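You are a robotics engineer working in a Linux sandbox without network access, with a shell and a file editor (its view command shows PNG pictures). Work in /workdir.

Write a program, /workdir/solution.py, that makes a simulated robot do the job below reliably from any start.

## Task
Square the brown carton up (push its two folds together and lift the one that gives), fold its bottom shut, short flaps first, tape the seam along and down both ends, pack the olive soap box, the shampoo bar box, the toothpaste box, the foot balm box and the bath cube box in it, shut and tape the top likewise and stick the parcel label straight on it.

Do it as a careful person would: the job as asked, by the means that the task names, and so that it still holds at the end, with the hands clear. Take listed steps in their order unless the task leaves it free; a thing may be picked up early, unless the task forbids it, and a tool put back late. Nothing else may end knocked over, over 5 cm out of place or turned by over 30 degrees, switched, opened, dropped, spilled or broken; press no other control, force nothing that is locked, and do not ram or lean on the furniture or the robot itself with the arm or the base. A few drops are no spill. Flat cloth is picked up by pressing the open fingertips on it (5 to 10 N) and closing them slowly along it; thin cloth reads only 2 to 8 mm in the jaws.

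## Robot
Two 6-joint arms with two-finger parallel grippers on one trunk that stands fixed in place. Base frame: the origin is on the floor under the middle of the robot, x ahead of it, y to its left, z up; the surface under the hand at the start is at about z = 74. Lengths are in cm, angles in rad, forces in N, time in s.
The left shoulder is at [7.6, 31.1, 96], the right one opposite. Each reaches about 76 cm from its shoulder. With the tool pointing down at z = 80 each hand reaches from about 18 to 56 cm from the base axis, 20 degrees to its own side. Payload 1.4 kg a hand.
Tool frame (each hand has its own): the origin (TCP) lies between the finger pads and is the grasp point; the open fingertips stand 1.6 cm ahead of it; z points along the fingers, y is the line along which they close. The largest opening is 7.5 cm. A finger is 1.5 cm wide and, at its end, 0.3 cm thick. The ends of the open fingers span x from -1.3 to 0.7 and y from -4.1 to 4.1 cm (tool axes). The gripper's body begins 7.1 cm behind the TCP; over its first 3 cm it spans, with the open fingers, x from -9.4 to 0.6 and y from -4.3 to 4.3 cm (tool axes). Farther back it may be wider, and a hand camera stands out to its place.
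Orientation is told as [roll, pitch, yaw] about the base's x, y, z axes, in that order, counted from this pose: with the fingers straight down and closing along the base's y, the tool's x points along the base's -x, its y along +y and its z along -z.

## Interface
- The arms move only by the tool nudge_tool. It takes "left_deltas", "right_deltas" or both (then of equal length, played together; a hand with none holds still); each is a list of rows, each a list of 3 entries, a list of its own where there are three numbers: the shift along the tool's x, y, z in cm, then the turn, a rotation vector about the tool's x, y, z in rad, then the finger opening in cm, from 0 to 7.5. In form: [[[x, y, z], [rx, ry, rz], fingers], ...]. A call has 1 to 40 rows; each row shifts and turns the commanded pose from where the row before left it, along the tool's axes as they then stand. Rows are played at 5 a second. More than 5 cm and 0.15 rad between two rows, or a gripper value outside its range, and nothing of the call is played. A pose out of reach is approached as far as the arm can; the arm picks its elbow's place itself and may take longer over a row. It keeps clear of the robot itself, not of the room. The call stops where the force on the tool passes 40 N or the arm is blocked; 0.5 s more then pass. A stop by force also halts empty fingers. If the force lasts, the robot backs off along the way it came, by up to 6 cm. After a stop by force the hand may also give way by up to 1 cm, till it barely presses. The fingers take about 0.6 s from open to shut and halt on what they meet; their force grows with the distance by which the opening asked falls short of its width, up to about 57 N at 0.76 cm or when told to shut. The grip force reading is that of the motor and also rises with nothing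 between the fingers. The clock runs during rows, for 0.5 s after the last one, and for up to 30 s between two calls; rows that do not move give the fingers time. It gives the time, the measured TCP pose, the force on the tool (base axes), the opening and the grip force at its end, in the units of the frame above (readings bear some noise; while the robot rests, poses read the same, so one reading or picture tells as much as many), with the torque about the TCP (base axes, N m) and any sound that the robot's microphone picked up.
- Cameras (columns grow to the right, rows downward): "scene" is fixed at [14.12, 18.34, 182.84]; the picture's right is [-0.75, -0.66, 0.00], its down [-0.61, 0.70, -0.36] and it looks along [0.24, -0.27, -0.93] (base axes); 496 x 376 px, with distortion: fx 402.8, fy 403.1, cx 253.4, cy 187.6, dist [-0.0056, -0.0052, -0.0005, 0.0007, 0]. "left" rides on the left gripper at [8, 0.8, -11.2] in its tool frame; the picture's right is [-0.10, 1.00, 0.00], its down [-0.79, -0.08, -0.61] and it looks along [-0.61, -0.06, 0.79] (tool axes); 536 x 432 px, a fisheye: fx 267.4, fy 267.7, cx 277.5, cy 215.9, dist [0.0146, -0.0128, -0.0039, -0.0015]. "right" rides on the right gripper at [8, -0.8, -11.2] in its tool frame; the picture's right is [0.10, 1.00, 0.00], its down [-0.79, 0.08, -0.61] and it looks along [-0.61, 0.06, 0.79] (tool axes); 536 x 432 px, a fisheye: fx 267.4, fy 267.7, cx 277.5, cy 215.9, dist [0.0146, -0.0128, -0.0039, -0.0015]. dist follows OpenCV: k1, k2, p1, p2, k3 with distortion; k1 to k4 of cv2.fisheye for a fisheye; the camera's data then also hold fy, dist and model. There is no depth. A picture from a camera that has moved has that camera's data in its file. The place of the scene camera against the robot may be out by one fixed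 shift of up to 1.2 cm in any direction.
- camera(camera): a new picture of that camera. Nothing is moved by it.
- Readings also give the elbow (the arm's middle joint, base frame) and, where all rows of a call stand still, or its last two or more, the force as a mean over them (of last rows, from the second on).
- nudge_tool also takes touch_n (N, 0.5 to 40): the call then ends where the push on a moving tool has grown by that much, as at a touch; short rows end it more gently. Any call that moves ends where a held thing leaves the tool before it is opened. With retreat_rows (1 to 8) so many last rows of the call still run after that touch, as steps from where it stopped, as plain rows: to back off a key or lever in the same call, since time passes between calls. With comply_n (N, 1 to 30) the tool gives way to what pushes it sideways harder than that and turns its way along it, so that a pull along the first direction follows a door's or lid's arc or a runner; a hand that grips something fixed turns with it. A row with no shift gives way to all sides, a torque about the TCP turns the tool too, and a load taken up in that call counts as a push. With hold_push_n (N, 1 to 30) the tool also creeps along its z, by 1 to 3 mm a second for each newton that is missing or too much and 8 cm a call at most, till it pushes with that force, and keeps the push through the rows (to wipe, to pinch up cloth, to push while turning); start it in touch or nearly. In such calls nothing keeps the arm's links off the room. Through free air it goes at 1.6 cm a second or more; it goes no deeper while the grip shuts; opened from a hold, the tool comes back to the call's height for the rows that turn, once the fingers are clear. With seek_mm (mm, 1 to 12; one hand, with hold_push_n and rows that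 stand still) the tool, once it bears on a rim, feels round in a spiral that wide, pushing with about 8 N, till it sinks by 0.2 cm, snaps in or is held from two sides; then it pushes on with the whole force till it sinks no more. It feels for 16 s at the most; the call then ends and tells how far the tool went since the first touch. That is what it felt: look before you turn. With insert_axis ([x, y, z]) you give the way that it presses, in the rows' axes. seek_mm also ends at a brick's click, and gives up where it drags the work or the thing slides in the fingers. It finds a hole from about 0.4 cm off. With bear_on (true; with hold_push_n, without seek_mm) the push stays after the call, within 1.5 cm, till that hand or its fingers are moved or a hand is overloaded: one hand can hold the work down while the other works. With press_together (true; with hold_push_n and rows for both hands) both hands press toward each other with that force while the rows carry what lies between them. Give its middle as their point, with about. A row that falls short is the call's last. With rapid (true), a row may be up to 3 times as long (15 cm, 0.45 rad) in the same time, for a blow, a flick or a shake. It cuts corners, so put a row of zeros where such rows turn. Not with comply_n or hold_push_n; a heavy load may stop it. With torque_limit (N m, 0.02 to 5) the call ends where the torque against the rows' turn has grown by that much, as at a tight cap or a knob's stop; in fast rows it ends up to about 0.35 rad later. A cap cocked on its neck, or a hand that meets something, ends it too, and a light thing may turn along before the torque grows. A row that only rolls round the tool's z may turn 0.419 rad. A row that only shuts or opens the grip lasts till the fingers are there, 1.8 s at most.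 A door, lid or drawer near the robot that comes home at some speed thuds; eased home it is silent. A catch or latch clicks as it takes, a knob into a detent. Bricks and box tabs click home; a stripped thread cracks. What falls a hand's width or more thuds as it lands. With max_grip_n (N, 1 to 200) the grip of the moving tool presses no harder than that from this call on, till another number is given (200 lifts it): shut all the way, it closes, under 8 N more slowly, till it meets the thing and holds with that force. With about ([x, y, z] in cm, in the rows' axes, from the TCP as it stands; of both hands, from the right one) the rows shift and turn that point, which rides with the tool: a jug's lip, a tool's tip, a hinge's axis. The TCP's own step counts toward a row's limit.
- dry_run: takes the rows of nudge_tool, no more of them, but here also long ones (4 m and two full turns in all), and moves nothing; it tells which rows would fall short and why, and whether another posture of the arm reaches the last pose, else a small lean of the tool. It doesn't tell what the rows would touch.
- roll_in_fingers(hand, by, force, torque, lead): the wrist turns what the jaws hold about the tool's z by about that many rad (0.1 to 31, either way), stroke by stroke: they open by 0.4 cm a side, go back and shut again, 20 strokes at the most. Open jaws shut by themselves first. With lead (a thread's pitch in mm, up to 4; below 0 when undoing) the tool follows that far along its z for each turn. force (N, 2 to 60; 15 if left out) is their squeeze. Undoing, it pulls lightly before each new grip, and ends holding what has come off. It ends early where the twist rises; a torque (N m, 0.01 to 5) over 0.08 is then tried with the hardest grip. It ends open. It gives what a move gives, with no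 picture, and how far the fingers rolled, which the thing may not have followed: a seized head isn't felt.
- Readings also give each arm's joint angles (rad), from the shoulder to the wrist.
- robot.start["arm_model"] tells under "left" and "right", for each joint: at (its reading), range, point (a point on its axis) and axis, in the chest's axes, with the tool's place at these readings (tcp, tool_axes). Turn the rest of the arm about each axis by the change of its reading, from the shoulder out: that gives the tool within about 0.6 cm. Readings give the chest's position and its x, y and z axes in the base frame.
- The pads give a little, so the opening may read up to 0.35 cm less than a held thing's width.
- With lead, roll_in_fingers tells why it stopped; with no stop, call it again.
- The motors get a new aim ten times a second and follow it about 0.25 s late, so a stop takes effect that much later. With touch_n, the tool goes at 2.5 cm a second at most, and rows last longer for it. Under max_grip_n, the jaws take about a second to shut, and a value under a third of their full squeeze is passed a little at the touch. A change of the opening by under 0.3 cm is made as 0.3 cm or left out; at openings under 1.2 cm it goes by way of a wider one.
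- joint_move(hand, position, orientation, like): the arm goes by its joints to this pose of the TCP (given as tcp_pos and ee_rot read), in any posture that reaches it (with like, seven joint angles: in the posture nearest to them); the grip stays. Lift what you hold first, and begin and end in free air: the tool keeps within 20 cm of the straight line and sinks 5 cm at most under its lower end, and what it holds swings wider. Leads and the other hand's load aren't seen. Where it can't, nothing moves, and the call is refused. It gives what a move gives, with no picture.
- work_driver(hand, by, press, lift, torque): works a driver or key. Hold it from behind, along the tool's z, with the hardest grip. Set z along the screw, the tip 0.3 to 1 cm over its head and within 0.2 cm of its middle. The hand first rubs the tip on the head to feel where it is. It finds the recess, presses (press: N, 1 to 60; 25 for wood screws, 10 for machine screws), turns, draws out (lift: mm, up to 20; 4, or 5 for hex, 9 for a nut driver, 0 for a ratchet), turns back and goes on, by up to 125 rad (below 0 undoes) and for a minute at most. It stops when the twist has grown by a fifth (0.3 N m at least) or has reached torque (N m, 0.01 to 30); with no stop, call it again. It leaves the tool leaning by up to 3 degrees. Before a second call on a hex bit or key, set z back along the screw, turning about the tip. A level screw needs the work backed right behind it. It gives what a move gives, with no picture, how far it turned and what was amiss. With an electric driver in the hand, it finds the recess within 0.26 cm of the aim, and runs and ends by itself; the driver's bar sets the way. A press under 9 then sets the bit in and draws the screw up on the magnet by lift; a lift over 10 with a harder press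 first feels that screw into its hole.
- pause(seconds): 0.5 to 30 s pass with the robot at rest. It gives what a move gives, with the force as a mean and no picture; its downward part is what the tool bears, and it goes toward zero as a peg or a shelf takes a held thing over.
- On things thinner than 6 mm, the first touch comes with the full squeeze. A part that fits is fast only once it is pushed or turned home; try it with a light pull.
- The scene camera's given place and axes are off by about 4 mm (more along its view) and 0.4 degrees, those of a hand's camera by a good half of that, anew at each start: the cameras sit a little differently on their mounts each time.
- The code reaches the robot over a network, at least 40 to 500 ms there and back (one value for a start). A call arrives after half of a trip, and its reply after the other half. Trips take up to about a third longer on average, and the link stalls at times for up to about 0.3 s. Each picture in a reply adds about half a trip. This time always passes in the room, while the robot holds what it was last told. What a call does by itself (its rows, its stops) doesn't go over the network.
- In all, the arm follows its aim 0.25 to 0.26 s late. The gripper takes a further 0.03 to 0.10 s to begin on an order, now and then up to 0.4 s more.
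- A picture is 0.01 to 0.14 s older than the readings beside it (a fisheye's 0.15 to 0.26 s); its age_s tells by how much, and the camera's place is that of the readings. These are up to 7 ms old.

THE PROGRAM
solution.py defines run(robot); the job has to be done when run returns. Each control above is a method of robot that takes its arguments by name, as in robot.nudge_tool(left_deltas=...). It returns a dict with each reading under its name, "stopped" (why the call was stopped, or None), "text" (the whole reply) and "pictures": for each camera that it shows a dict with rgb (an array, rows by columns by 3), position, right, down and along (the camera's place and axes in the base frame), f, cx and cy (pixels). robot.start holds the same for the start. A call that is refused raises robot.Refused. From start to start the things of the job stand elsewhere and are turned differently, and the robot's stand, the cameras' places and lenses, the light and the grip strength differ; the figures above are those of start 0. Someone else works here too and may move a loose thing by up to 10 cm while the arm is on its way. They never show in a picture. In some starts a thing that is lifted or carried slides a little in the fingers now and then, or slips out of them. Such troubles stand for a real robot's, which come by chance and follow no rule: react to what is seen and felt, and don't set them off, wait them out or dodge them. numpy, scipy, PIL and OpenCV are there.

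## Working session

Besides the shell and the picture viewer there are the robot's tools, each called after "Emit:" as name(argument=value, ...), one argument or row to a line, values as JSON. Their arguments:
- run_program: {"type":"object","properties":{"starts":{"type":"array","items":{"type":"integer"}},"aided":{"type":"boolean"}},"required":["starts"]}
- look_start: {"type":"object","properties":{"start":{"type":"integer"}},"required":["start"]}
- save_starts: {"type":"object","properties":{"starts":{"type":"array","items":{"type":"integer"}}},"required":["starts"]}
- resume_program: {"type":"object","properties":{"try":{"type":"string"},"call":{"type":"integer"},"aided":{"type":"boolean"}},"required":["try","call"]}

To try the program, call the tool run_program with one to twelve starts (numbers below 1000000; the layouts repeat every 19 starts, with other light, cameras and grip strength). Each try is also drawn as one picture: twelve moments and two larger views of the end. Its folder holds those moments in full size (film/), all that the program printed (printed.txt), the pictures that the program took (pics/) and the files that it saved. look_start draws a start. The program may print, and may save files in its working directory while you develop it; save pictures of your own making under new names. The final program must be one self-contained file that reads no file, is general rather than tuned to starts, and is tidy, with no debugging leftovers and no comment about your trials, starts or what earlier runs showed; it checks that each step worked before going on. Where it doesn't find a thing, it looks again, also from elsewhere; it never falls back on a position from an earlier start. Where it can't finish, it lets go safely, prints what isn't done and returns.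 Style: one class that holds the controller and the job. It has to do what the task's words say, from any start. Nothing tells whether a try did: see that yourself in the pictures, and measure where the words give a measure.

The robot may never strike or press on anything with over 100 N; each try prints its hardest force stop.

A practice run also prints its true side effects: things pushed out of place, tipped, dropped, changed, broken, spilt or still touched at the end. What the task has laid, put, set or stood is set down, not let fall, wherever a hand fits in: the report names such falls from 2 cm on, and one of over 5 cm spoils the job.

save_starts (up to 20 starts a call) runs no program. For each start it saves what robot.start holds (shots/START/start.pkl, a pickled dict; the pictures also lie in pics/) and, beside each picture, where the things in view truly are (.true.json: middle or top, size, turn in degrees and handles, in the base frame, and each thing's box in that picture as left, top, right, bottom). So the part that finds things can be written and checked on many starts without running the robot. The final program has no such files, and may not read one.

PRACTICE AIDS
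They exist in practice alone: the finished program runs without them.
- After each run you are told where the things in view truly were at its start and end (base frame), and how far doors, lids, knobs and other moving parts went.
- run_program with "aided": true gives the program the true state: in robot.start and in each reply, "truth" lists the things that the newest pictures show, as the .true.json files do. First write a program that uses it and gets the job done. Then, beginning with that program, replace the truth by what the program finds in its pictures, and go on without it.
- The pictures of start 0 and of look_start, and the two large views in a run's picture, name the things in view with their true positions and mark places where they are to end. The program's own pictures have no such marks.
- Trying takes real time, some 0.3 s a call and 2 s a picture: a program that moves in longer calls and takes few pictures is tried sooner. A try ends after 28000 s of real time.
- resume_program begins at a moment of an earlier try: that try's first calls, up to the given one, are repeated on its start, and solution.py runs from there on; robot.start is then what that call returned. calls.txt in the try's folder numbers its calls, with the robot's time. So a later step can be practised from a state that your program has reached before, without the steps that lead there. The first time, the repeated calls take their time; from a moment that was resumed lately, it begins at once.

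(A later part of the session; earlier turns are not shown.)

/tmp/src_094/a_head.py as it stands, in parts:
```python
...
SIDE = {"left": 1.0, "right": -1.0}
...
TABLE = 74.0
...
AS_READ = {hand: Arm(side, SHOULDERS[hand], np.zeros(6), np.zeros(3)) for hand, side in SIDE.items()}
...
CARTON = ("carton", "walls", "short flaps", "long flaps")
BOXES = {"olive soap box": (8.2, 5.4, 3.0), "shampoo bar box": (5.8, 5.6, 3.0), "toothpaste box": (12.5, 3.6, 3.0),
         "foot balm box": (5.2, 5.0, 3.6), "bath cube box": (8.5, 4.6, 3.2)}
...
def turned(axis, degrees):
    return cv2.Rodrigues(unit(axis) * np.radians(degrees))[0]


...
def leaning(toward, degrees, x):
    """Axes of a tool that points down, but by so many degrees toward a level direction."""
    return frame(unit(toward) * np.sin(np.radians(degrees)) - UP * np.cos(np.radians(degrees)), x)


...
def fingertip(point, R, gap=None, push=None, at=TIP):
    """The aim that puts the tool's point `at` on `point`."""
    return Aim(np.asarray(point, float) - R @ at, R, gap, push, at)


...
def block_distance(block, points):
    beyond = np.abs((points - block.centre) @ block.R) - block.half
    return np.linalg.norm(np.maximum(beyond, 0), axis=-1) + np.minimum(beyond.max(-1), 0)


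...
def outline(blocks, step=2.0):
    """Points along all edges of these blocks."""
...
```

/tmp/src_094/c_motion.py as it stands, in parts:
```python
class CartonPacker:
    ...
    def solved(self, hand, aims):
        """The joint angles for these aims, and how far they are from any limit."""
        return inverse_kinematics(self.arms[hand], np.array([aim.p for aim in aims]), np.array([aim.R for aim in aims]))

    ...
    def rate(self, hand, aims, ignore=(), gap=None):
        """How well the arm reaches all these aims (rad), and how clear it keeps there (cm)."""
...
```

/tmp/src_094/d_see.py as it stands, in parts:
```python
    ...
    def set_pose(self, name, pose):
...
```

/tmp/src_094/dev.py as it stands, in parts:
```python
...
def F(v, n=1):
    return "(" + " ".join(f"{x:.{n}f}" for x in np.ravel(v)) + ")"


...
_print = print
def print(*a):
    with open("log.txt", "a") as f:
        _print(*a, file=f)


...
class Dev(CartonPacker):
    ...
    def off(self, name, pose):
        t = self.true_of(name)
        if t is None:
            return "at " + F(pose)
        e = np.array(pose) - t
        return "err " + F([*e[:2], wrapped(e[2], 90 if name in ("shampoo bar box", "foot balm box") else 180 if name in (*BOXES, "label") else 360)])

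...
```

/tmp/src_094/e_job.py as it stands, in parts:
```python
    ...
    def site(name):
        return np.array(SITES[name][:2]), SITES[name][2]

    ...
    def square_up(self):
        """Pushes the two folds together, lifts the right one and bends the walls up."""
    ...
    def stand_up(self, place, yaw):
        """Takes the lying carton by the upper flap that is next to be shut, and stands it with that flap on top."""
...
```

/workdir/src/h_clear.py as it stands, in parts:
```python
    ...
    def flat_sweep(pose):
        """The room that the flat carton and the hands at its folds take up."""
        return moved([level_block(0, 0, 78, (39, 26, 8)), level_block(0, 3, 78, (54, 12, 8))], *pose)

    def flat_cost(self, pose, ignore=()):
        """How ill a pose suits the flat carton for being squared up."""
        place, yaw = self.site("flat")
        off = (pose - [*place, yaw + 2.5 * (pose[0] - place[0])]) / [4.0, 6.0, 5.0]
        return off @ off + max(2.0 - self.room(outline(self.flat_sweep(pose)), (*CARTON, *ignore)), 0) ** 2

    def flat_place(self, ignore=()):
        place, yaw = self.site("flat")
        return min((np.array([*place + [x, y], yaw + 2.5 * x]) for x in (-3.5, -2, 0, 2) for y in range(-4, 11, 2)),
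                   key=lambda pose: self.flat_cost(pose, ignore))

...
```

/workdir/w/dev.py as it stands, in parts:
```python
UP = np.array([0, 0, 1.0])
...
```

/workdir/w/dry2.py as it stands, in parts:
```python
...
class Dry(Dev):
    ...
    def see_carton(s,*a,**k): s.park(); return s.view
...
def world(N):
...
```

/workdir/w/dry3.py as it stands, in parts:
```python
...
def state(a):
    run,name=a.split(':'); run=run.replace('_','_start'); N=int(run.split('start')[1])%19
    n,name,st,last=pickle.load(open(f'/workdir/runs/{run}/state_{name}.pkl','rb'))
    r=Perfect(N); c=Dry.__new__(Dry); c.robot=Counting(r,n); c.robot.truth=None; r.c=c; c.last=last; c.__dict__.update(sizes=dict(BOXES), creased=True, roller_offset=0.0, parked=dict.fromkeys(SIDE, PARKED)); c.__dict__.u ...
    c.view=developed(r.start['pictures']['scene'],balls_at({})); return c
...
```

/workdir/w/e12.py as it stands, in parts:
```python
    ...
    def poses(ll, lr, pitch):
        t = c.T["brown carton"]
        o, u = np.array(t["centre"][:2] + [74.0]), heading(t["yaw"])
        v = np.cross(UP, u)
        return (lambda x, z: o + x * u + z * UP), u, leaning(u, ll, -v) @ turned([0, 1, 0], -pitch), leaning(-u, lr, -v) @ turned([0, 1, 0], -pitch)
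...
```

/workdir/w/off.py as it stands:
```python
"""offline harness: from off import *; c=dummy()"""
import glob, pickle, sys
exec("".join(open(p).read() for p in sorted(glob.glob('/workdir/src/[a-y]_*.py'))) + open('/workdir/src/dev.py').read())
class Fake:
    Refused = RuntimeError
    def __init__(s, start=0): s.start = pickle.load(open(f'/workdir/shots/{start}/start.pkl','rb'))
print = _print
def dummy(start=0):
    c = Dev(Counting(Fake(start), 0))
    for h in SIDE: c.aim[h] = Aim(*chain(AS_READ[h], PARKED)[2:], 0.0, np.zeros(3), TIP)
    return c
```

```bash
cd /workdir && awk '/^== survey/,/^== open/' runs/095_start317/log.txt | cut -c1-200 | head -90
```

```text
== survey call 50 t=125
   cpu 27
   choose move the tape gun [(-0.0, 'right', (array([ 54.78747366, -52.01549349,  27.07476324]), (20, -1, 0)))]
   find[52h] gun 0.00/0.89/(-0.2) (55 -52 8) err (1.1 0.4 0.6)
  T55 gun wall=2  ([44.2, -6.5, 74.2], -82.0, 0) 
       r: e=(0.0 -0.2 0.3) f=(0.5 0.2 -0.5) g=2.18 
   laid[62] gun (55 -52 27) err (1.5 0.6 1.1)
   choose move the toothpaste box [(-1.13, 'left', ((0, -20, 0, 0), ((47.0, 22.5, 75.5), 0), 180))]
   ** MOVED[63] toothpaste box [44.3, 16.3, 75.5] 161.0 -> [43.5, 21.7, 75.5] 158.0 hand 10
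   find[64h] toothpa 0.00/0.08/(0.1) (45 18 158) err (1.1 -4.1 0.1)
   find[64h] toothpa 0.81/0.97/(-0.1) (43 22 158) err (-0.4 0.5 -0.1)
!! TROUBLE room 64 the toothpaste box has been moved | None | confirm < pick < put_aside < fetch
Trouble: the toothpaste box has been moved.
   find[70s] flat 0.86/0.96/(-0.0) (46 -14 -81) err (0.4 0.6 1.3)
   find[71s] gun 0.00/0.97/(-0.0) (54 -52 27) at (54.0 -51.8 26.8)
   find[71s] olive s 0.00/0.90/(-0.0) (49 34 79) err (0.1 0.6 -0.3)
   find[71s] shampoo 0.00/0.95/(-0.0) (38 36 95) err (0.0 0.6 0.2)
   find[71s] toothpa 0.00/1.00/(0.0) (43 22 158) err (-0.1 0.6 0.1)
   find[71s] foot ba 0.00/0.95/(-0.0) (67 -16 38) err (0.2 0.8 2.9)
   find[71s] bath cu 0.00/0.93/(-0.0) (67 3 108) err (0.3 0.8 0.2)
   choose move the bath cube box [(-4.64, 'left', ((0, -55, 3.15, 15), ((59.5, 27.5, 75.5), 0), 180))]
   find[73h] bath cu 0.71/0.95/(-0.2) (67 2 108) err (0.5 0.4 0.2)
  T75 picked bath cube box wall=2  ([44.2, -6.5, 74.2], -82.0, 0) 
       l: e=(1.2 -0.5 1.6) f=(-0.4 0.5 -0.9) g=0.0 
!! TROUBLE room 75 the bath cube box is not in the fingers | None | pick < put_aside < fetch < clear_site
Trouble: the bath cube box is not in the fingers.
   find[79s] flat 0.86/0.96/(-0.0) (46 -14 -81) err (0.4 0.6 1.3)
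   find[80s] gun 0.00/0.97/(-0.0) (54 -52 27) at (54.0 -51.8 26.8)
   find[80s] olive s 0.00/0.90/(-0.0) (49 34 79) err (0.1 0.6 -0.3)
   find[80s] shampoo 0.00/0.94/(0.0) (38 36 95) err (0.0 0.6 0.4)
   find[80s] toothpa 0.00/1.00/(0.0) (43 22 158) err (-0.1 0.6 0.1)
   find[80s] foot ba 0.00/0.95/(-0.0) (67 -16 38) err (0.2 0.8 2.8)
   find[80s] bath cu 0.00/0.92/(0.0) (67 3 105) err (0.3 0.8 0.3)
   find[84s] bath cu 0.52/0.96/(-0.0) (69 4 119) err (0.3 0.9 -0.1)
   choose move the bath cube box [(-4.11, 'left', ((0, -55, 3.15, 15), ((47.0, 47.5, 75.5), 0), 180))]
   find[86h] bath cu 0.62/0.95/(-0.3) (69 3 119) err (0.5 0.3 0.1)
  T88 picked bath cube box wall=2   ('in', [39.8, -7.1, 82.3], -82.0)
       l: e=(1.1 -0.2 1.6) f=(3.4 -2.3 -2.2) g=0.0 
!! TROUBLE room 88 the bath cube box is not in the fingers | None | pick < put_aside < fetch < clear_site
Trouble: the bath cube box is not in the fingers.
   ## STOP[92] stopped in row 4 (left hand): the arm was blocked; the commanded pose is now the measured one in back_off<withdraw<attempt
   find[94s] flat 0.86/0.96/(-0.0) (46 -14 -81) at (45.7 -13.8 -80.7)
   find[95s] gun 0.00/0.97/(-0.0) (54 -52 27) at (54.0 -51.8 26.8)
   find[95s] olive s 0.00/0.89/(-0.0) (49 34 79) err (0.1 0.6 -0.4)
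   find[95s] shampoo 0.00/0.94/(0.0) (38 36 95) err (0.0 0.6 0.1)
   find[95s] toothpa 0.00/1.00/(0.0) (44 22 158) err (-0.1 0.6 -0.0)
   find[95s] foot ba 0.00/0.95/(-0.0) (67 -16 38) err (0.2 0.8 2.9)
   find[95s] bath cu 0.00/0.96/(-0.0) (69 4 119) err (0.3 0.8 -0.0)
   choose move the bath cube box [(-4.61, 'left', ((0, -55, 3.15, 15), ((59.5, 27.5, 75.5), 0), 180))]
   find[97h] bath cu 0.62/0.94/(-0.3) (69 3 119) err (0.5 0.4 -0.0)
  T99 picked bath cube box wall=2   ('in', [39.8, -7.1, 82.3], -82.0)
       l: e=(0.6 -0.3 1.6) f=(-0.8 0.6 -1.7) g=0.0 
!! TROUBLE room 99 the bath cube box is not in the fingers | None | pick < put_aside < fetch < clear_site
Trouble: the bath cube box is not in the fingers.
   find[103s] flat 0.86/0.96/(-0.0) (46 -14 -81) at (45.7 -13.8 -80.7)
   find[104s] gun 0.00/0.97/(-0.0) (54 -52 27) at (54.0 -51.8 26.8)
   find[104s] olive s 0.00/0.90/(-0.0) (49 34 79) err (0.1 0.6 -0.2)
   find[104s] shampoo 0.00/0.94/(0.0) (38 36 95) err (0.0 0.6 0.1)
   find[104s] toothpa 0.00/1.00/(0.0) (44 22 158) err (-0.1 0.6 -0.0)
   find[104s] foot ba 0.00/0.95/(-0.0) (67 -16 38) err (0.2 0.8 2.8)
   find[104s] bath cu 0.00/0.95/(0.0) (70 4 117) err (0.3 0.9 0.7)
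   choose move the foot balm box [(-0.94, 'right', ((2, -40, 0, 0), ((32.0, 12.5, 75.5), 0), 180))]
   find[106h] foot ba 0.76/0.93/(-0.2) (68 -16 37) err (1.3 1.4 1.9)
   !! near right -1.8 foot balm box in fingers<pick<put_aside
  T108 picked foot balm box wall=2   ('in', [39.8, -7.1, 82.3], -82.0)
       r: e=(-0.2 -0.1 -0.2) f=(-0.0 -0.2 0.1) g=5.11 
   laid[113] foot ba (32 12 146) err (-0.6 1.3 2.1)
   choose move the foot balm box [(-0.07, 'left', ((0, -20, 0, 0), ((44.5, 47.5, 75.5), 0), 180))]
   find[116h] foot ba 0.76/0.87/(-0.8) (33 11 144) err (0.2 -0.2 0.5)
  T118 picked foot balm box wall=2  ([44.2, -6.5, 74.2], -82.0, 0) 
       l: e=(-0.1 0.1 0.1) f=(0.0 -0.2 -1.0) g=5.11 
   laid[123] foot ba (44 48 -156) err (-0.3 1.2 1.4)
   find[125s] flat 0.86/0.96/(-0.0) (46 -14 -81) err (0.4 0.6 1.3)
   pair slide the carton -0.33 {'left': (12, 0, 180, 20), 'right': (12, 0, 180, 0)} ['(0.48 0.91)', '(0.68 1.15)']
      still (1.00 0.00)
  T128 pressed wall=2  ([44.2, -6.5, 74.2], -82.0, 0) 
       l: e=(-1.3 1.1 0.2) f=(1.9 -1.7 -10.1) g=2.11 r: e=(-0.2 -0.1 0.2) f=(0.5 -0.2 -8.2) g=2.07 
  T129 slid wall=2  ([46.9, -5.1, 74.2], -101.0, 0) 
       l: e=(0.4 0.3 0.2) f=(1.3 0.8 -7.4) g=2.11 r: e=(0.7 -0.8 0.3) f=(-2.1 2.4 -8.7) g=2.07 
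   find[132s] flat 0.86/0.97/(-0.0) (46 -12 -100) err (0.3 0.6 1.0)
== room call 132 t=362
   cpu 56
   find[133s] flat 0.86/0.97/(-0.0) (46 -12 -100) err (0.3 0.6 1.0)
   ## STOP[136] stopped in row 26 (left hand): the arm was blocked; the commanded pose is now the measured one in travel<approach<square_up
      still (1.00 0.00)
  T139 floor wall=2  ([46.9, -5.1, 74.2], -101.0, 0) 
       l: (-2.50 0.10) f=(0.7 -2.6) r: (2.46 0.16) f=(-0.5 -2.8)
  T141 met wall=2  ([47.2, -4.7, 74.2], -100.0, 0) 
       l: (0.04 0.09) f=(6.4 -2.4) r: (-0.39 0.82) f=(-4.8 0.9)
  T142 pop wall=16  ([47.0, -4.9, 74.2], -97.0, 0) 
```

```bash
cd /workdir && cat src/g_boxes.py
```

```text
    # ---------------------------------------------------------------- the boxes

    @staticmethod
    def box_grip(box, quarter, pitch, offset, twist=0.0):
        """The tool's pose at a box, and the box's width between the fingers."""
        x = turned(UP, 90 * quarter) @ box.R[:, 0]
        R = turned(UP, twist) @ leaning(x, pitch, x)
        spot = box.centre + offset * x + (box.half[2] - 0.3) * UP
        return Aim(spot, R, 7.5), 2 * box.half[1 - quarter % 2]

    @staticmethod
    def before(aim, share):
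        """An aim on the way to a grip, from which the hand's camera sees the box."""
        return aim._replace(p=aim.p + share * (2.5 * UP - 5.5 * aim.R[:, 2]))

    @staticmethod
    def as_load(box, aim):
        r = box.half.min()
        spread = [np.linspace(r - half, half - r, int(half / r + 0.99)) for half in box.half]
        centres = (box.centre + np.array(list(itertools.product(*spread))) @ box.R.T - aim.p) @ aim.R
        return Load(np.column_stack([centres, np.full(len(centres), r + 0.2)]), (box.centre - aim.p) @ aim.R, 0.7)

    def box_grips(self, name, hand, loosely=False):
        """The ways in which a hand can take a box, the best first; loosely, also near its end or askew."""
        box = self.blocks[name][0]

        def plan(_, *option):
            aim, past = (self.box_grip(box, *option[:3], times * option[3])[0] for times in (1, 2))
            return [self.before(aim, 1.0), self.before(aim, 0.5), past, aim, aim._replace(p=aim.p + 6 * UP)]

        spare = min(box.half[0] - 1.6, 2.6)
        offsets, twists = (-spare, 0, spare), (0,)
        if loosely:
            offsets += (min(box.half[0] - 1.1, 4.0), -min(box.half[0] - 1.1, 4.0))
            twists += (-15, 15) + (-24, 24) * int(box.half[1] < 2)
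        options = choices(graded((0, 1, 2, 3) if box.half[0] < 3 else (0, 2)), graded(range(-55, 21, 5), -20, 200),
                          graded(offsets, 0, 10), graded(twists, 0, 25))
        return self.ranked(hand, plan, options, (name,), need=0.2, enough=1.0, count=8 if loosely else len(options))

    def pick(self, hand, name, grip):
        """Takes a box and lifts it. One that stays askew in the fingers is first turned straight on the table."""
        aim = self.box_grip(self.blocks[name][0], *grip)[0]
        self.travel(**{hand: self.before(aim, 1.0)}, rest=2)
        self.confirm(name, hand)
        if self.sizes[name] != BOXES[name]:
            raise Trouble(f"the {name} stands on edge")
        box = self.blocks[name][0]
        aim, width = self.box_grip(box, *grip)
        self.move(**{hand: [self.before(aim, 0.6), aim]}, step=2.0)
        self.come_down(hand)
        self.fingers(hand, 0.0, rest=5, max_grip_n=14)
        if grip[3] and self.opening(hand) > width + 0.2:
            self.move(**{hand: self.box_grip(box, *grip[:3], 2 * grip[3])[0]._replace(gap=0.0)}, rest=1)
            self.fingers(hand, 7.5)
            self.move(**{hand: aim}, rest=1)
            self.fingers(hand, 0.0, rest=5)
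        self.dbg("picked " + name, hand)  #dbg
        if not -0.8 < self.opening(hand) - width < 0.6:
            raise Trouble(f"the {name} is not in the fingers")
        self.held[hand], self.carrying[hand] = self.as_load(box, self.box_grip(box, *grip[:3])[0]), (name, grip)
        del self.blocks[name]
        out = max(17.5 - corners([box])[:, 0].min(), 0) * AHEAD
        self.move(**{hand: [self.shifted(hand, out + z * UP) for z in (0.7, 6)]}, step=2.0)

    def let_go(self, hand, name, box, gap):
        self.held[hand] = self.carrying[hand] = None
        self.fingers(hand, gap)
        self.blocks[name], self.poses[name] = [box], np.array([*box.centre[:2], bearing(box.R[:, 0])])

    def pack(self, name):
        """Sets a box down at its place in the carton, leaning so that the hand keeps to the carton's middle."""
        hand, box = "left", self.blocks[name][0]
        along, side, inner, roll, height = PLACES[name]
        _, d, across = self.seam()
        floor = np.array([*self.carton.centre[:2], TABLE + 2 * CARD + height])

        def setting(grip, tilt, up, share=1.0, back=0.0):
            aim, width = self.box_grip(box, *grip[:3])
            lying = turned(UP, bearing(d) - bearing(box.R[:, 0]) - 90 * grip[0])
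            turn = turned(d, -side * roll * share) @ turned(across, tilt) @ lying
            low = ((corners([box]) - box.centre) @ turn[2]).min()
            aside = side * (inner + width / 2) * across
            centre = floor + (along - back) * d + share * aside * np.cos(np.radians(1.6 * roll)) + (up - low) * UP
            flat = Block(floor + along * d + aside + box.half[2] * UP, lying @ box.R, box.half)
            return Aim(centre + turn @ (aim.p - box.centre), turn @ aim.R, width + 1.1), flat

        def plan(_, grip, tilt, back):
            return [setting(grip, tilt, *step)[0] for step in
                    ((0.1,), (2, 1, back), (4.5, 1, back), (7.5, 0.75, back), (10.5, 0.5, back), (19.3 - height, 0.3, back))]

        grips = [(-score, option) for score, option, _ in self.box_grips(name, hand) if min(along, option[2]) < 0]
        options = choices(grips, graded((-8, -4, 0, 4, 8, 12), 0, 40), graded((0, -0.8), 0, 10))
        option = self.choose([hand], plan, options, "pack the " + name, ignore=("carton", *BOXES), need=-0.5, enough=3)[1]
        aims = plan(hand, *option)
        print("      clear", [self.nearest(hand, a) for a in aims], "tcp", F([(aims[0].p - floor) @ v for v in (d, across, UP)]))  #dbg
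        self.pick(hand, name, option[0])
        carried = [aim._replace(gap=0.0) for aim in aims]
        self.approach(left=carried[-1])
        for k in (4, 3, 2, 1, 0):
            self.move(left=carried[k], step=2.0)
            high = self.pose(hand)[0][2] - aims[k].p[2]
            if high > 1.6:
                break
        self.dbg("set " + name, hand)  #dbg
        if high > 1.6 and self.pose(hand)[0][2] - aims[0].p[2] > 2.4 + 0.3 * self.tries:
            self.move(left=carried[min(k + 2, 5):], step=2.0)
            raise Trouble(f"the {name} does not go down into the carton")
        if high > 1.0:
            self.move(left=self.shifted(hand, (high - 0.5) * UP))
        self.let_go(hand, name, setting(*option[:2], 0)[1], aims[0].gap)
        self.move(left=[self.shifted(hand, 2.5 * UP), *aims[3:]])

    def contents(self):
        """What shows in the open carton from above: tint and light on a grid at the height of the boxes."""
        view = self.see_carton()
        top, d, across = self.seam()
        if any(self.look_at("left", top - 7 * UP, far, slant=13) for far in (38, 42)):
            view = self.look("left")
        along, aside = np.meshgrid(np.arange(-10.5, 10.6, 0.5), np.arange(-7.0, 7.1, 0.5))
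        pixels = project(view, top - 7 * UP + along[..., None] * d + aside[..., None] * across)
        return np.stack([sampled(layer, pixels) for layer in (view.tint[..., 0], view.tint[..., 1], 0.4 * view.light)], -1)

    @staticmethod
    def lying(name, spot, turn):
        """A box on a spot of the table, turned so far from pointing at the left shoulder."""
        return level_block(*spot[:2], TABLE + BOXES[name][2] / 2, BOXES[name], bearing(spot - SHOULDERS["left"]) + turn)

    def free_places(self, hand, name, within=68):
        """Where a hand may set a box down, so near to the left shoulder, and what it costs. The left hand keeps off
        the site and leaves places for the other boxes; the right one keeps within the reach of both."""
        site = self.work_room()
        waiting = [other for other in BOXES if other != name and self.in_the_way(other, site)]

        def cost(spot, turn):
            box, far = self.lying(name, spot, turn), {each: np.linalg.norm((spot - SHOULDERS[each])[:2]) for each in SIDE}
            points = outline([box], 3.0)
            if far["left"] > within or hand == "left" and min(block_distance(block, points).min() for block in site) < 1.2:
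                return np.inf
            margin, room = self.table_margin(corners([box])[::2, :2]), self.room(points, (name,))
            return np.inf if margin < 1 or room < 1 else (
                max(6 - room, 0) ** 2 / 9 + abs(turn) / 60 + max(6 - margin, 0) / 3
                + (abs(far["left"] - 42) if hand == "left" else max(far.values()) - 45) / 12)

        places = [(price, (tuple(spot), turn)) for spot in self.spots for turn in (0, -30, 30, -60, 60)
                  if (price := cost(spot, turn)) < 8]
        straight = np.array([spot for _, (spot, turn) in places if not turn]).reshape(-1, 3)
        for k, (price, place) in enumerate(places if hand == "left" and len(straight) else ()):
            spoilt = np.mean(block_distance(self.lying(name, *place), straight) < 5)
            places[k] = price + 6 * len(waiting) * spoilt, place
        return sorted(places)[:60]

    def put_aside(self, hand, name, places):
        """Sets a box down at the best of these places."""
        box = level_block(*self.poses[name][:2], TABLE + BOXES[name][2] / 2, BOXES[name], self.poses[name][2])

        def setting(grip, spot, turn, half):
            aim, flat = self.box_grip(box, *grip[:3])[0], self.lying(name, spot, turn + half - 90 * (grip[0] % 2))
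            return Aim(flat.centre + flat.R @ box.R.T @ (aim.p - box.centre), flat.R @ box.R.T @ aim.R, 7.5), flat

        def plan(_, grip, place, half):
            aim = setting(grip, *place, half)[0]
            return [aim, aim._replace(p=aim.p + 6 * UP)]

        if self.held[hand]:
            grips = [(0.0, self.carrying[hand][1])]
        else:
            grips = [(-score, option) for score, option, _ in self.box_grips(name, hand, loosely=True)]
        options = choices(grips, places, graded((0, 180)))
        with self.unloaded(hand):
            option = self.choose([hand], plan, options, "move the " + name, ignore=(name,), need=0.3, enough=1.0)[1]
        if not self.held[hand]:
            self.pick(hand, name, option[0])
        down, over = plan(hand, *option)
        self.travel(**{hand: over._replace(gap=0.0)})
        self.move(**{hand: down._replace(gap=0.0)}, step=2.0)
        self.let_go(hand, name, setting(option[0], *option[1], option[2])[1], 7.5)
        self.move(**{hand: over})
        self.dbg_thing(name, self.poses[name])  #dbg
```

```bash
cd /workdir && cat > /tmp/gr.py <<'EOF'
import re,glob,collections
S=collections.defaultdict(list)
for f in sorted(glob.glob('/workdir/runs/0[7-9]*_start*/log.txt')):
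    L=open(f).read().split('\n'); cur=None
    for i,l in enumerate(L):
        m=re.match(r"   choose (move|pack) the (\w+).* box \[\(([-\d.]+), '(\w+)', \(\((\d), (-?\d+), ([-\d.]+), (-?\d+)\)",l)
        if m: cur=m.groups()
        if 'picked' in l and cur and cur[1] in l:
            bad='not in the fingers' in L[i+2]
            k=(cur[1],int(cur[5]),round(float(cur[6]),1),abs(int(cur[7])))
            if k[1]<=-45 or k[3] or bad: S[k].append((f.split('/')[3].replace('_start','_'),bad,L[i+1].strip()[:60]))
            cur=None
for k in sorted(S): 
    v=S[k]; print(k,sum(not b for _,b,_ in v),'/',len(v),[ (r,e) for r,b,e in v if b][:2])
EOF
python3 /tmp/gr.py; grep -n "pushl\|push_round\|choose reach" runs/08[0-9]_*/log.txt | head -5
```

```text
('bath', -55, 3.1, 15) 2 / 7 [('086_317', 'l: e=(0.4 -0.3 1.5) f=(0.3 -0.2 -2.0) g=0.0'), ('087_317', 'l: e=(0.7 -0.5 1.6) f=(0.6 0.1 -1.8) g=0.0')]
('bath', -50, 0.0, 0) 1 / 1 []
('bath', -50, 0.0, 15) 1 / 1 []
('bath', -50, 2.6, 15) 4 / 4 []
('bath', -40, 0.0, 15) 1 / 1 []
('bath', -35, 0.0, 15) 1 / 1 []
('foot', -55, 0.0, 0) 1 / 1 []
('foot', -55, 1.0, 0) 1 / 1 []
('foot', -55, 1.5, 0) 1 / 1 []
('foot', -50, 0.0, 0) 8 / 8 []
('foot', -50, 0.0, 15) 1 / 1 []
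('foot', -50, 1.0, 0) 12 / 12 []
('foot', -50, 1.0, 15) 3 / 3 []
('foot', -50, 1.5, 0) 2 / 2 []
('foot', -45, 1.5, 0) 1 / 1 []
('olive', -50, -2.5, 15) 1 / 1 []
('olive', -50, 0.0, 15) 1 / 1 []
('olive', -50, 2.5, 15) 3 / 3 []
('olive', -50, 2.5, 28) 1 / 1 []
('olive', -50, 3.0, 0) 1 / 1 []
('olive', -50, 3.0, 15) 2 / 3 [('080_238', 'r: e=(0.2 0.1 0.4) f=(0.7 0.5 -0.7) g=6.03')]
('olive', -45, 2.5, 15) 1 / 1 []
('olive', -45, 3.0, 15) 0 / 3 [('080_238', 'r: e=(0.0 -0.1 0.1) f=(0.2 0.1 -0.4) g=6.05'), ('080_238', 'r: e=(0.2 0.0 0.0) f=(0.5 0.2 -0.1) g=6.03')]
('olive', 0, -2.5, 28) 0 / 2 [('074_197', 'l: e=(0.2 -0.0 -0.0) f=(-0.1 0.0 0.2) g=6.44'), ('074_197', 'l: e=(0.1 0.2 -0.1) f=(-0.2 -0.2 1.4) g=6.51')]
('olive', 20, -3.0, 15) 1 / 1 []
('shampoo', -50, 0.0, 0) 17 / 17 []
('shampoo', -45, 0.0, 0) 22 / 22 []
('shampoo', -20, 0.0, 0) 0 / 1 [('087_318', 'l: e=(4.1 -0.9 3.1) f=(1.9 -9.1 -29.5) g=0.84')]
('toothpaste', -50, 0.0, 0) 1 / 1 []
('toothpaste', -50, 0.0, 15) 1 / 1 []
('toothpaste', -45, -2.6, 0) 1 / 1 []
('toothpaste', -25, 0.0, 0) 0 / 1 [('077_215', 'l: e=(-0.0 0.0 -0.0) f=(-0.2 -0.1 0.1) g=0.0')]
runs/080_start246/log.txt:87:   !! near right -1.2 foot balm box in push_round<fetch<clear_site
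runs/080_start246/log.txt:103:   !! near left 0.3 robot in push_round<fetch<clear_site
runs/080_start246/log.txt:105:   !! near left 0.3 robot in push_round<fetch<clear_site
runs/080_start246/log.txt:119:!! TROUBLE room 153 there is no way to reach the foot balm box | None | push_round < fetch < clear_site < make_room
runs/080_start246/log.txt:129:!! TROUBLE room 156 there is no way to reach the foot balm box | None | push_round < fetch < clear_site < make_room
```

```bash
cd /workdir && awk '/^== survey/,/^== open/' runs/095_start302/log.txt | cut -c1-170 | grep -v "find\[.*s\] \(olive\|shampoo\|toothpa\|bath\|foot\)" | head -75
```

```text
== survey call 50 t=130
   cpu 28
   choose move the tape gun [(-0.0, 'right', (array([ 43.18408618, -48.80946567,  24.6170538 ]), (20, -1, 0)))]
   find[52h] gun 0.00/0.89/(-0.2) (47 -49 10) err (-0.3 -0.6 0.3)
  T55 gun wall=2  ([44.0, -7.0, 74.2], -90.0, 0) 
       r: e=(0.0 -0.1 0.1) f=(0.6 0.2 -0.4) g=2.17 
!! TROUBLE room 59 the gun has slipped out of the fingers | stopped in row 3 (right hand): the held thing left the tool; the commanded pose is now the measured one | play
Trouble: the gun has slipped out of the fingers.
   find[63s] flat 0.85/1.00/(-0.0) (43 -15 -89) err (-0.7 -0.4 0.6)
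   find[64s] gun 0.67/1.00/(-0.0) (46 -49 7) at (46.1 -48.5 7.2)
   choose move the tape gun [(-0.0, 'right', (array([ 46.56389699, -49.19870403,  30.26325734]), (20, -1, 0)))]
   find[66h] gun 0.00/0.88/(-0.2) (46 -49 8) err (-0.3 -0.6 0.7)
  T69 gun wall=2  ([44.0, -7.0, 74.2], -90.0, 0) 
       r: e=(0.0 -0.2 0.2) f=(0.8 0.0 -0.5) g=2.17 
   laid[76] gun (47 -49 30) err (0.3 -0.3 0.3)
   choose move the shampoo bar box [(-1.41, 'left', ((1, -20, 0, 0), ((47.0, 42.5, 75.5), 0), 180))]
   find[78h] shampoo 0.56/0.82/(-0.1) (46 14 52) err (-1.0 -0.4 0.1)
  T80 picked shampoo bar box wall=2  ([44.0, -7.0, 74.2], -90.0, 0) 
       l: e=(0.1 0.1 0.2) f=(0.3 -0.1 -1.1) g=5.7 
   laid[85] shampoo (47 42 107) err (-1.2 -0.1 -0.0)
   ** MOVED[88] bath cube box [64.6, 19.1, 75.6] -110.0 -> [69.1, 15.3, 75.6] -109.0 hand 14
   choose move the bath cube box [(-3.19, 'left', ((2, -50, 0, -15), ((34.5, 37.5, 75.5), 0), 0))]
   find[101h] bath cu 0.70/0.96/(-0.1) (67 13 32) err (-0.6 -0.3 0.1)
  T103 picked bath cube box wall=2  ([44.0, -7.0, 74.2], -90.0, 0) 
       l: e=(0.1 -0.0 0.1) f=(-0.0 -0.1 -0.2) g=4.6 
   laid[108] bath cu (34 38 15) err (-1.2 -0.2 -2.3)
   choose move the foot balm box [(-1.31, 'left', ((0, -50, 1.0, 0), ((59.5, 20.0, 75.5), 0), 180))]
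   find[110h] foot ba 0.71/0.96/(-0.5) (61 1 111) err (-0.6 -1.2 1.5)
  T112 picked foot balm box wall=2  ([44.0, -7.0, 74.2], -90.0, 0) 
       l: e=(-0.1 0.1 -0.0) f=(-0.5 0.2 0.1) g=5.09 
!! TROUBLE room 116 the foot balm box has slipped out of the fingers | stopped in row 15 (left hand): the held thing left the tool; the commanded pose is now the measured
Trouble: the foot balm box has slipped out of the fingers.
   find[120s] flat 0.85/1.00/(-0.0) (43 -15 -89) err (-0.7 -0.4 0.6)
   find[121s] gun 0.00/1.00/(-0.0) (46 -49 30) at (45.6 -49.1 29.6)
   find[122s] flat 0.85/1.00/(-0.0) (43 -15 -89) err (-0.7 -0.4 0.6)
   pair slide the carton -0.3 {'left': (16, 0, 180, 10), 'right': (12, 0, 180, 0)} ['(0.30 1.03)', '(0.65 1.15)']
      still (1.00 0.00)
  T125 pressed wall=2  ([44.0, -7.0, 74.2], -90.0, 0) 
       l: e=(-0.9 0.7 -0.1) f=(0.9 -0.7 -7.6) g=1.98 r: e=(-0.3 -0.0 0.3) f=(0.4 -0.3 -8.5) g=1.98 
  T126 slid wall=2  ([47.0, -4.3, 74.2], -103.0, 0) 
       l: e=(-0.1 -0.3 -0.1) f=(1.6 2.0 -6.5) g=1.98 r: e=(-0.6 -0.8 0.4) f=(0.1 3.1 -8.8) g=1.94 
   find[129s] flat 0.84/1.00/(-0.0) (44 -13 -102) err (-0.8 -0.4 0.6)
   pair slide the carton -0.33 {'left': (12, 0, 180, 20), 'right': (12, 0, 180, 0)} ['(0.51 0.91)', '(0.66 1.15)']
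      still (1.00 0.33)
  T132 pressed wall=2  ([47.0, -4.3, 74.2], -103.0, 0) 
       l: e=(-1.2 0.9 0.1) f=(1.8 -1.4 -9.7) g=1.98 r: e=(-0.3 0.0 0.3) f=(0.3 -0.2 -8.6) g=1.98 
  T133 slid wall=2  ([47.0, -4.3, 74.2], -103.0, 0) 
       l: e=(-0.8 -0.2 0.1) f=(1.0 2.1 -8.4) g=1.98 r: e=(-0.7 -1.1 0.4) f=(1.1 3.6 -8.6) g=1.94 
   find[136s] flat 0.83/1.00/(-0.0) (45 -12 -103) err (-0.8 -0.4 1.0)
   pair slide the carton -0.33 {'left': (12, 0, 180, 20), 'right': (12, 0, 180, 0)} ['(0.50 0.91)', '(0.66 1.15)']
      still (1.00 0.33)
  T139 pressed wall=2  ([47.2, -4.2, 74.2], -104.0, 0) 
       l: e=(-1.2 1.0 0.1) f=(1.8 -1.5 -9.7) g=1.98 r: e=(-0.3 -0.1 0.3) f=(0.2 -0.2 -8.4) g=1.98 
  T140 slid wall=2  ([47.2, -4.2, 74.2], -104.0, 0) 
       l: e=(-0.6 0.0 0.1) f=(0.5 1.6 -8.5) g=1.98 r: e=(-0.7 -1.1 0.4) f=(1.1 3.1 -8.3) g=1.98 
   find[143s] flat 0.82/1.00/(-0.0) (45 -12 -103) err (-0.7 -0.4 0.8)
   pair slide the carton -0.33 {'left': (12, 0, 180, 20), 'right': (12, 0, 180, 0)} ['(0.49 0.91)', '(0.66 1.15)']
      still (1.00 0.33)
  T146 pressed wall=2  ([47.2, -4.2, 74.2], -104.0, 0) 
       l: e=(-1.3 0.8 0.1) f=(2.0 -1.4 -9.8) g=1.98 r: e=(-0.5 -0.1 0.3) f=(0.2 -0.2 -8.4) g=1.98 
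  T147 slid wall=2  ([47.2, -4.2, 74.2], -104.0, 0) 
       l: e=(-0.7 -0.1 0.1) f=(0.6 1.7 -8.5) g=1.98 r: e=(-0.8 -1.0 0.3) f=(1.4 3.1 -8.6) g=1.98 
   find[150s] flat 0.82/1.00/(-0.0) (45 -12 -103) err (-0.8 -0.4 0.8)
   pair slide the carton -0.33 {'left': (12, 0, 180, 20), 'right': (12, 0, 180, 0)} ['(0.49 0.91)', '(0.66 1.15)']
      still (1.00 0.33)
  T153 pressed wall=2  ([47.3, -4.1, 74.2], -104.0, 0) 
       l: e=(-1.3 1.0 0.1) f=(2.1 -1.5 -9.8) g=1.98 r: e=(-0.4 -0.1 0.3) f=(0.3 -0.2 -8.5) g=1.98 
  T154 slid wall=2  ([47.3, -4.1, 74.2], -104.0, 0) 
       l: e=(-0.6 0.0 0.1) f=(0.4 1.9 -8.3) g=1.98 r: e=(-0.8 -1.0 0.3) f=(1.3 3.0 -8.4) g=1.98 
   find[157s] flat 0.82/1.00/(-0.0) (45 -12 -103) err (-0.7 -0.4 0.7)
== room call 157 t=452
   cpu 63
   find[158s] flat 0.85/1.00/(-0.0) (45 -12 -103) err (-0.7 -0.4 0.7)
   pair slide the carton -0.33 {'left': (12, 0, 180, 20), 'right': (12, 0, 180, 0)} ['(0.49 0.91)', '(0.66 1.15)']
      still (1.00 0.00)
```

```bash
cd /workdir && grep -n "foot\|TROUBLE\|near" runs/095_start302/log.txt | sed -n 1,24p | cut -c1-190; cat w/dry3.py; ls runs/095_start302/ | head -20
```

```text
8:   find[3s] foot ba 0.70/1.00/(-0.0) (61 2 112) err (-0.8 -0.3 2.4)
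40:   find[50s] foot ba 0.70/1.00/(-0.0) (61 2 114) err (-0.8 -0.3 3.5)
48:!! TROUBLE room 59 the gun has slipped out of the fingers | stopped in row 3 (right hand): the held thing left the tool; the commanded pose is now the measured one | play < play < move < 
55:   find[64s] foot ba 0.00/1.00/(-0.0) (61 2 114) err (-0.8 -0.3 3.9)
76:   choose move the foot balm box [(-1.31, 'left', ((0, -50, 1.0, 0), ((59.5, 20.0, 75.5), 0), 180))]
77:   find[110h] foot ba 0.71/0.96/(-0.5) (61 1 111) err (-0.6 -1.2 1.5)
78:  T112 picked foot balm box wall=2  ([44.0, -7.0, 74.2], -90.0, 0) 
80:!! TROUBLE room 116 the foot balm box has slipped out of the fingers | stopped in row 15 (left hand): the held thing left the tool; the commanded pose is now the measured one | play < pla
81:Trouble: the foot balm box has slipped out of the fingers.
87:   find[121s] foot ba 0.69/0.90/(-0.0) (62 18 71) err (-0.9 -0.2 -1.3)
163:!! TROUBLE open 193 there is no room for the hands at the carton's folds | None | square_up < open_carton < attempt
170:   find[195s] foot ba 0.00/0.91/(-0.0) (62 18 71) err (-0.9 -0.2 -1.2)
244:!! TROUBLE open 267 there is no room for the hands at the carton's folds | None | square_up < open_carton < attempt
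251:   find[269s] foot ba 0.00/0.91/(-0.0) (62 18 71) err (-0.9 -0.2 -1.1)
325:!! TROUBLE open 341 there is no room for the hands at the carton's folds | None | square_up < open_carton < attempt
332:   find[343s] foot ba 0.00/0.90/(-0.0) (62 18 71) err (-0.9 -0.2 -1.1)
406:!! TROUBLE open 415 there is no room for the hands at the carton's folds | None | square_up < open_carton < attempt
413:   find[417s] foot ba 0.00/0.91/(-0.0) (62 18 71) err (-0.9 -0.2 -1.0)
487:!! TROUBLE open 489 there is no room for the hands at the carton's folds | None | square_up < open_carton < attempt
"""dry3.py 077_223:p2,077_226:p2 'stage;stage' [-v] : plans from a real state"""
from dry2 import *
from off import _print
def state(a):
    run,name=a.split(':'); run=run.replace('_','_start'); N=int(run.split('start')[1])%19
    n,name,st,last=pickle.load(open(f'/workdir/runs/{run}/state_{name}.pkl','rb'))
    r=Perfect(N); c=Dry.__new__(Dry); c.robot=Counting(r,n); c.robot.truth=None; r.c=c; c.last=last; c.__dict__.update(sizes=dict(BOXES), creased=True, roller_offset=0.0, parked=dict.fromkeys(SIDE, PARKED)); c.__dict__.update(revive(st)); c.acts=[]
    c.view=developed(r.start['pictures']['scene'],balls_at({})); return c
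if __name__=="__main__":
  for a in sys.argv[1].split(','):
    t0=time.time(); c=state(a)
    try:
        for st in sys.argv[2].split(";"): eval("c."+st)
        res="ok"
    except Trouble as e: res="TROUBLE "+st+" "+str(e)+" | "+" < ".join(f.name for f in traceback.extract_tb(e.__traceback__)[::-1][:4])
    _print(a,res,*c.acts,f"cpu={time.time()-t0:.0f}",flush=True)
calls.txt
film
film.png
log.txt
looks.pkl
pics
printed.txt
solution.py
state_room.pkl
state_survey.pkl
```

```bash
cd /workdir && cat > w/t86.py <<'EOF'
from dry3 import *
from off import _print
c=state("095_302:room")
for k,v in c.poses.items(): _print(k,F(v))
best=c.flat_place(BOXES); _print("best",F(best),c.flat_cost(best,BOXES),c.flat_cost(c.poses["flat"],BOXES))
for n,b in c.blocks.items(): _print(n, F(min(block_distance(x,outline(c.flat_sweep(c.poses["flat"]))).min() for x in b)))
flat=c.carton; u=flat.R[:,0]; v=np.cross(UP,u)
fold={h:np.array([*(flat.centre-19.5*s*u)[:2],TABLE]) for h,s in SIDE.items()}
a=fingertip(fold["left"]-2.3*u,leaning(u,30,-v),0.0); b=fingertip(fold["right"]+2.3*u,leaning(-u,18,-v),0.0)
_print(c.rate("left",[a],("table",*CARTON)),c.rate("right",[b],("table",*CARTON)),F(a.p),F(b.p))
_print(F(c.arms["left"].shoulder),F(np.degrees(c.arms["left"].offsets)))
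EOF
w/py t86.py; grep -n "def dbg_thing" -B2 -A14 src/dev.py | head -40
```

```text
leaflet (75.3 -3.8 -0.8)
feeder (65.2 -35.0 0.4)
gun (45.6 -49.1 29.6)
flat (44.6 -12.3 -103.3)
olive soap box (36.6 25.2 98.1)
shampoo bar box (47.6 42.3 106.8)
toothpaste box (50.2 26.3 81.6)
foot balm box (61.6 18.3 70.7)
bath cube box (35.0 37.4 16.2)
best (44.5 -11.0 -101.0) 0.012020595894651409 2.6254883825309263
robot (11.5)
leaflet (10.9)
feeder (5.9)
carton (0.0)
walls (0.0)
short flaps (0.3)
long flaps (0.0)
olive soap box (10.6)
toothpaste box (5.6)
gun (0.5)
shampoo bar box (24.1)
bath cube box (23.1)
foot balm box (4.1)
(np.float64(0.031677458559626004), np.float64(1.9633980902012147)) (np.float64(0.8233708733418086), np.float64(1.2184738985251387)) (49.6 9.8 75.4) (39.3 -33.9 75.5)
(4.0 29.4 96.5) (-0.3 0.0 0.7 -3.4 1.1 1.1)
153-        print(f"   find[{self.robot.n}{'h' if view.lens[3] else 's'}] {name[:7]} {self.__dict__.pop('score', 0):.2f}/{support:.2f}/{score} {F(pose, 0)} {self.off(name, pose)}")
154-
155:    def dbg_thing(self, name, pose):
156-        print(f"   laid[{self.robot.n}] {name[:7]} {F(pose, 0)} {self.off(name, pose)}")
157-
158-    def flap_angles(self):
159-        T = self.truth(quiet=True)
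160-        c = T.get("brown carton", {})
161-        return " ".join(f"{''.join(w[0] for w in k.split())}={t['now']:.0f}" for k, t in T.items() if k.endswith("flap") and abs(t["now"]) > 0.6 and ("top" in k) == bool(self.carton.shut)) + f" {c.get('centre', '')}"
162-
163-    def dbg_carton(self, view, E, t, support, agree, scores):
164-        true = None
165-        try:
166-            true = self.true_carton(t)
167-            err = f"err {F((t.centre - true.centre)[:2])} yaw {wrapped(bearing(t.R[:, 0]) - bearing(true.R[:, 0]), 180):.1f} sh {t.shear - true.shear:.1f} {self.flap_angles()}"
168-        except Exception as e:
169-            err = repr(e)
```

```bash
cd /workdir && cat > w/t87.py <<'EOF'
from dry3 import *
from off import _print
c=state("095_302:room")
for arms,label in ((c.arms,"302"),(dict(AS_READ),"nominal")):
  c.arms=arms
  for x in (41,42.5,44.5,46.5):
    row=[]
    for y,dy in ((-15,0),(-11,0),(-7,0),(-11,-5),(-11,5)):
        c.set_pose("flat",[x,y,-101+2.5*(x-44.5)+dy])
        flat=c.carton; u=flat.R[:,0]; v=np.cross(UP,u)
        fold={h:np.array([*(flat.centre-19.5*s*u)[:2],TABLE]) for h,s in SIDE.items()}
        def prop(out, z=0.0, push=None, lean=30): return fingertip(fold["left"] - out * u + z * UP, leaning(u, lean, -v), 0.0, push)
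        def lifter(out, z, push=None, lean=18): return fingertip(fold["right"] + out * u + z * UP, leaning(-u, lean, -v), 0.0, push)
        def arc(angle, press, drive=3.0, radius=16.1):
            spoke = turned(v, -angle) @ u
            return lifter(radius * spoke @ u - 16.1, 0.3 + radius * spoke[2], drive * np.cross(spoke, v) - press * spoke)
        L=[prop(2.5,4),prop(2.3),prop(0,0,24*u-1.5*UP),prop(0,0,30*u-1.5*UP),prop(0,0,3*u,39)]
        R=[lifter(2.5,4),lifter(0,0.7,-24*u),lifter(0,4,-30*u),arc(55,8),arc(94,8)]
        row.append("L"+F([c.rate("left",[a],("table",*CARTON))[0] for a in L],2)+" R%.2f"%min(c.rate("right",[a],("table",*CARTON))[0] for a in R))
    _print(label,x,*row)
_print(F(c.solved("left",[prop(2.3)])[0][0],2))
EOF
w/py t87.py
```

```text
302 41 L(-0.08 -0.05 -0.03 -0.03 -0.06) R0.56 L(0.00 0.02 0.06 0.06 0.00) R0.57 L(0.05 0.07 0.12 0.12 0.04) R0.59 L(-0.29 -0.27 -0.21 -0.21 -0.30) R0.59 L(0.29 0.31 0.33 0.33 0.31) R0.54
302 42.5 L(0.00 0.02 0.03 0.03 0.03) R0.51 L(0.07 0.09 0.12 0.12 0.08) R0.52 L(0.11 0.14 0.18 0.18 0.11) R0.53 L(-0.22 -0.20 -0.16 -0.16 -0.22) R0.56 L(0.37 0.39 0.40 0.40 0.39) R0.48
302 44.5 L(0.11 0.13 0.12 0.12 0.14) R0.41 L(0.17 0.20 0.20 0.20 0.20) R0.43 L(0.21 0.23 0.26 0.26 0.22) R0.43 L(-0.12 -0.10 -0.07 -0.07 -0.11) R0.48 L(0.48 0.50 0.48 0.48 0.51) R0.37
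302 46.5 L(0.22 0.24 0.20 0.20 0.27) R0.30 L(0.28 0.30 0.29 0.29 0.32) R0.31 L(0.31 0.33 0.34 0.34 0.33) R0.30 L(-0.02 0.00 0.01 0.01 0.00) R0.37 L(0.59 0.61 0.54 0.54 0.63) R0.25
nominal 41 L(0.10 0.13 0.14 0.14 0.13) R0.57 L(0.19 0.21 0.25 0.25 0.20) R0.58 L(0.24 0.27 0.32 0.32 0.24) R0.62 L(-0.11 -0.08 -0.03 -0.03 -0.11) R0.60 L(0.49 0.52 0.52 0.52 0.52) R0.57
nominal 42.5 L(0.18 0.21 0.21 0.21 0.22) R0.53 L(0.26 0.29 0.31 0.31 0.29) R0.55 L(0.31 0.34 0.38 0.38 0.32) R0.56 L(-0.04 -0.01 0.03 0.03 -0.03) R0.59 L(0.57 0.60 0.53 0.52 0.60) R0.51
nominal 44.5 L(0.30 0.32 0.30 0.30 0.34) R0.45 L(0.37 0.40 0.40 0.40 0.40) R0.46 L(0.41 0.44 0.46 0.46 0.43) R0.46 L(0.07 0.09 0.12 0.12 0.09) R0.51 L(0.68 0.70 0.54 0.53 0.63) R0.41
nominal 46.5 L(0.41 0.44 0.39 0.39 0.47) R0.34 L(0.48 0.51 0.48 0.48 0.53) R0.35 L(0.51 0.54 0.53 0.52 0.55) R0.35 L(0.17 0.20 0.20 0.20 0.20) R0.41 L(0.75 0.75 0.55 0.55 0.64) R0.29
(0.22 0.99 1.38 0.66 1.06 0.23)
```

```bash
cd /workdir && cat > w/t88.py <<'EOF'
from dry2 import *
from off import _print
import off
log=[]
off.print=lambda *a: log.append(" ".join(map(str,a)))
for x,y,yaw in ((44.5,-11,-101),(44.5,-11,-96),(44.5,-11,-91),(42,-11,-101),(42,-11,-96),(46.5,-11,-96),(44.5,-11,-106)):
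    c=world(11)
    for n in BOXES: del c.blocks[n]
    c.set_pose("flat",[x,y,yaw]); log.clear()
    try:
        c.square_up(); c.see_carton(); place,yw=c.site("fold"); c.stand_up(place,yw+12); res="ok"
    except Trouble as e: res=str(e)
    _print(x,y,yaw,res,[l[:130] for l in log if "choose" in l],*c.acts)
EOF
w/py t88.py; grep -h "choose stand" runs/095_*/log.txt | cut -c1-200 | head -8
```

```text
44.5 -11 -101 there is no room for the hands at the carton's folds []
44.5 -11 -96 there is no room for the hands at the carton's folds []
44.5 -11 -91 there is no room for the hands at the carton's folds []
42 -11 -101 there is no room for the hands at the carton's folds []
42 -11 -96 there is no room for the hands at the carton's folds []
46.5 -11 -96 there is no room for the hands at the carton's folds []
44.5 -11 -106 there is no room for the hands at the carton's folds []
   choose stand the carton up [(-2.14, 'left', ((7, -60, 40, 1), 33.897217167347634, (41.0, -4.0))), (-3.57, 'right', ((7, 30, 50, -1), 16.948608583673817, (38.0, -7.0)))]
   choose stand the carton up [(-0.37, 'left', ((0, 45, 10, -1), -7.019609435076248, (40.0, 0.0)))]
   choose stand the carton up [(-1.67, 'left', ((7, -60, 30, 1), 19.479660869627182, (41.0, -4.0))), (-2.32, 'right', ((7, 30, 30, -1), 9.739830434813591, (38.0, -7.0)))]
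   choose stand the carton up [(-0.37, 'left', ((0, 45, 10, -1), -10.375852664041147, (40.0, 0.0)))]
   choose stand the carton up [(-2.12, 'left', ((7, -60, 30, 1), 33.389978116927026, (41.0, -4.0)))]
   choose stand the carton up [(-0.37, 'left', ((0, 45, 10, -1), -6.553064279773963, (40.0, 0.0)))]
   choose stand the carton up [(-1.51, 'left', ((7, -45, 30, 1), 25.94740089982551, (41.0, -4.0))), (-3.99, 'right', ((0, 45, 50, -1), 12.973700449912755, (41.0, -4.0)))]
   choose stand the carton up [(-0.25, 'left', ((0, 30, 10, -1), -9.517601354400597, (40.0, 0.0)))]
```

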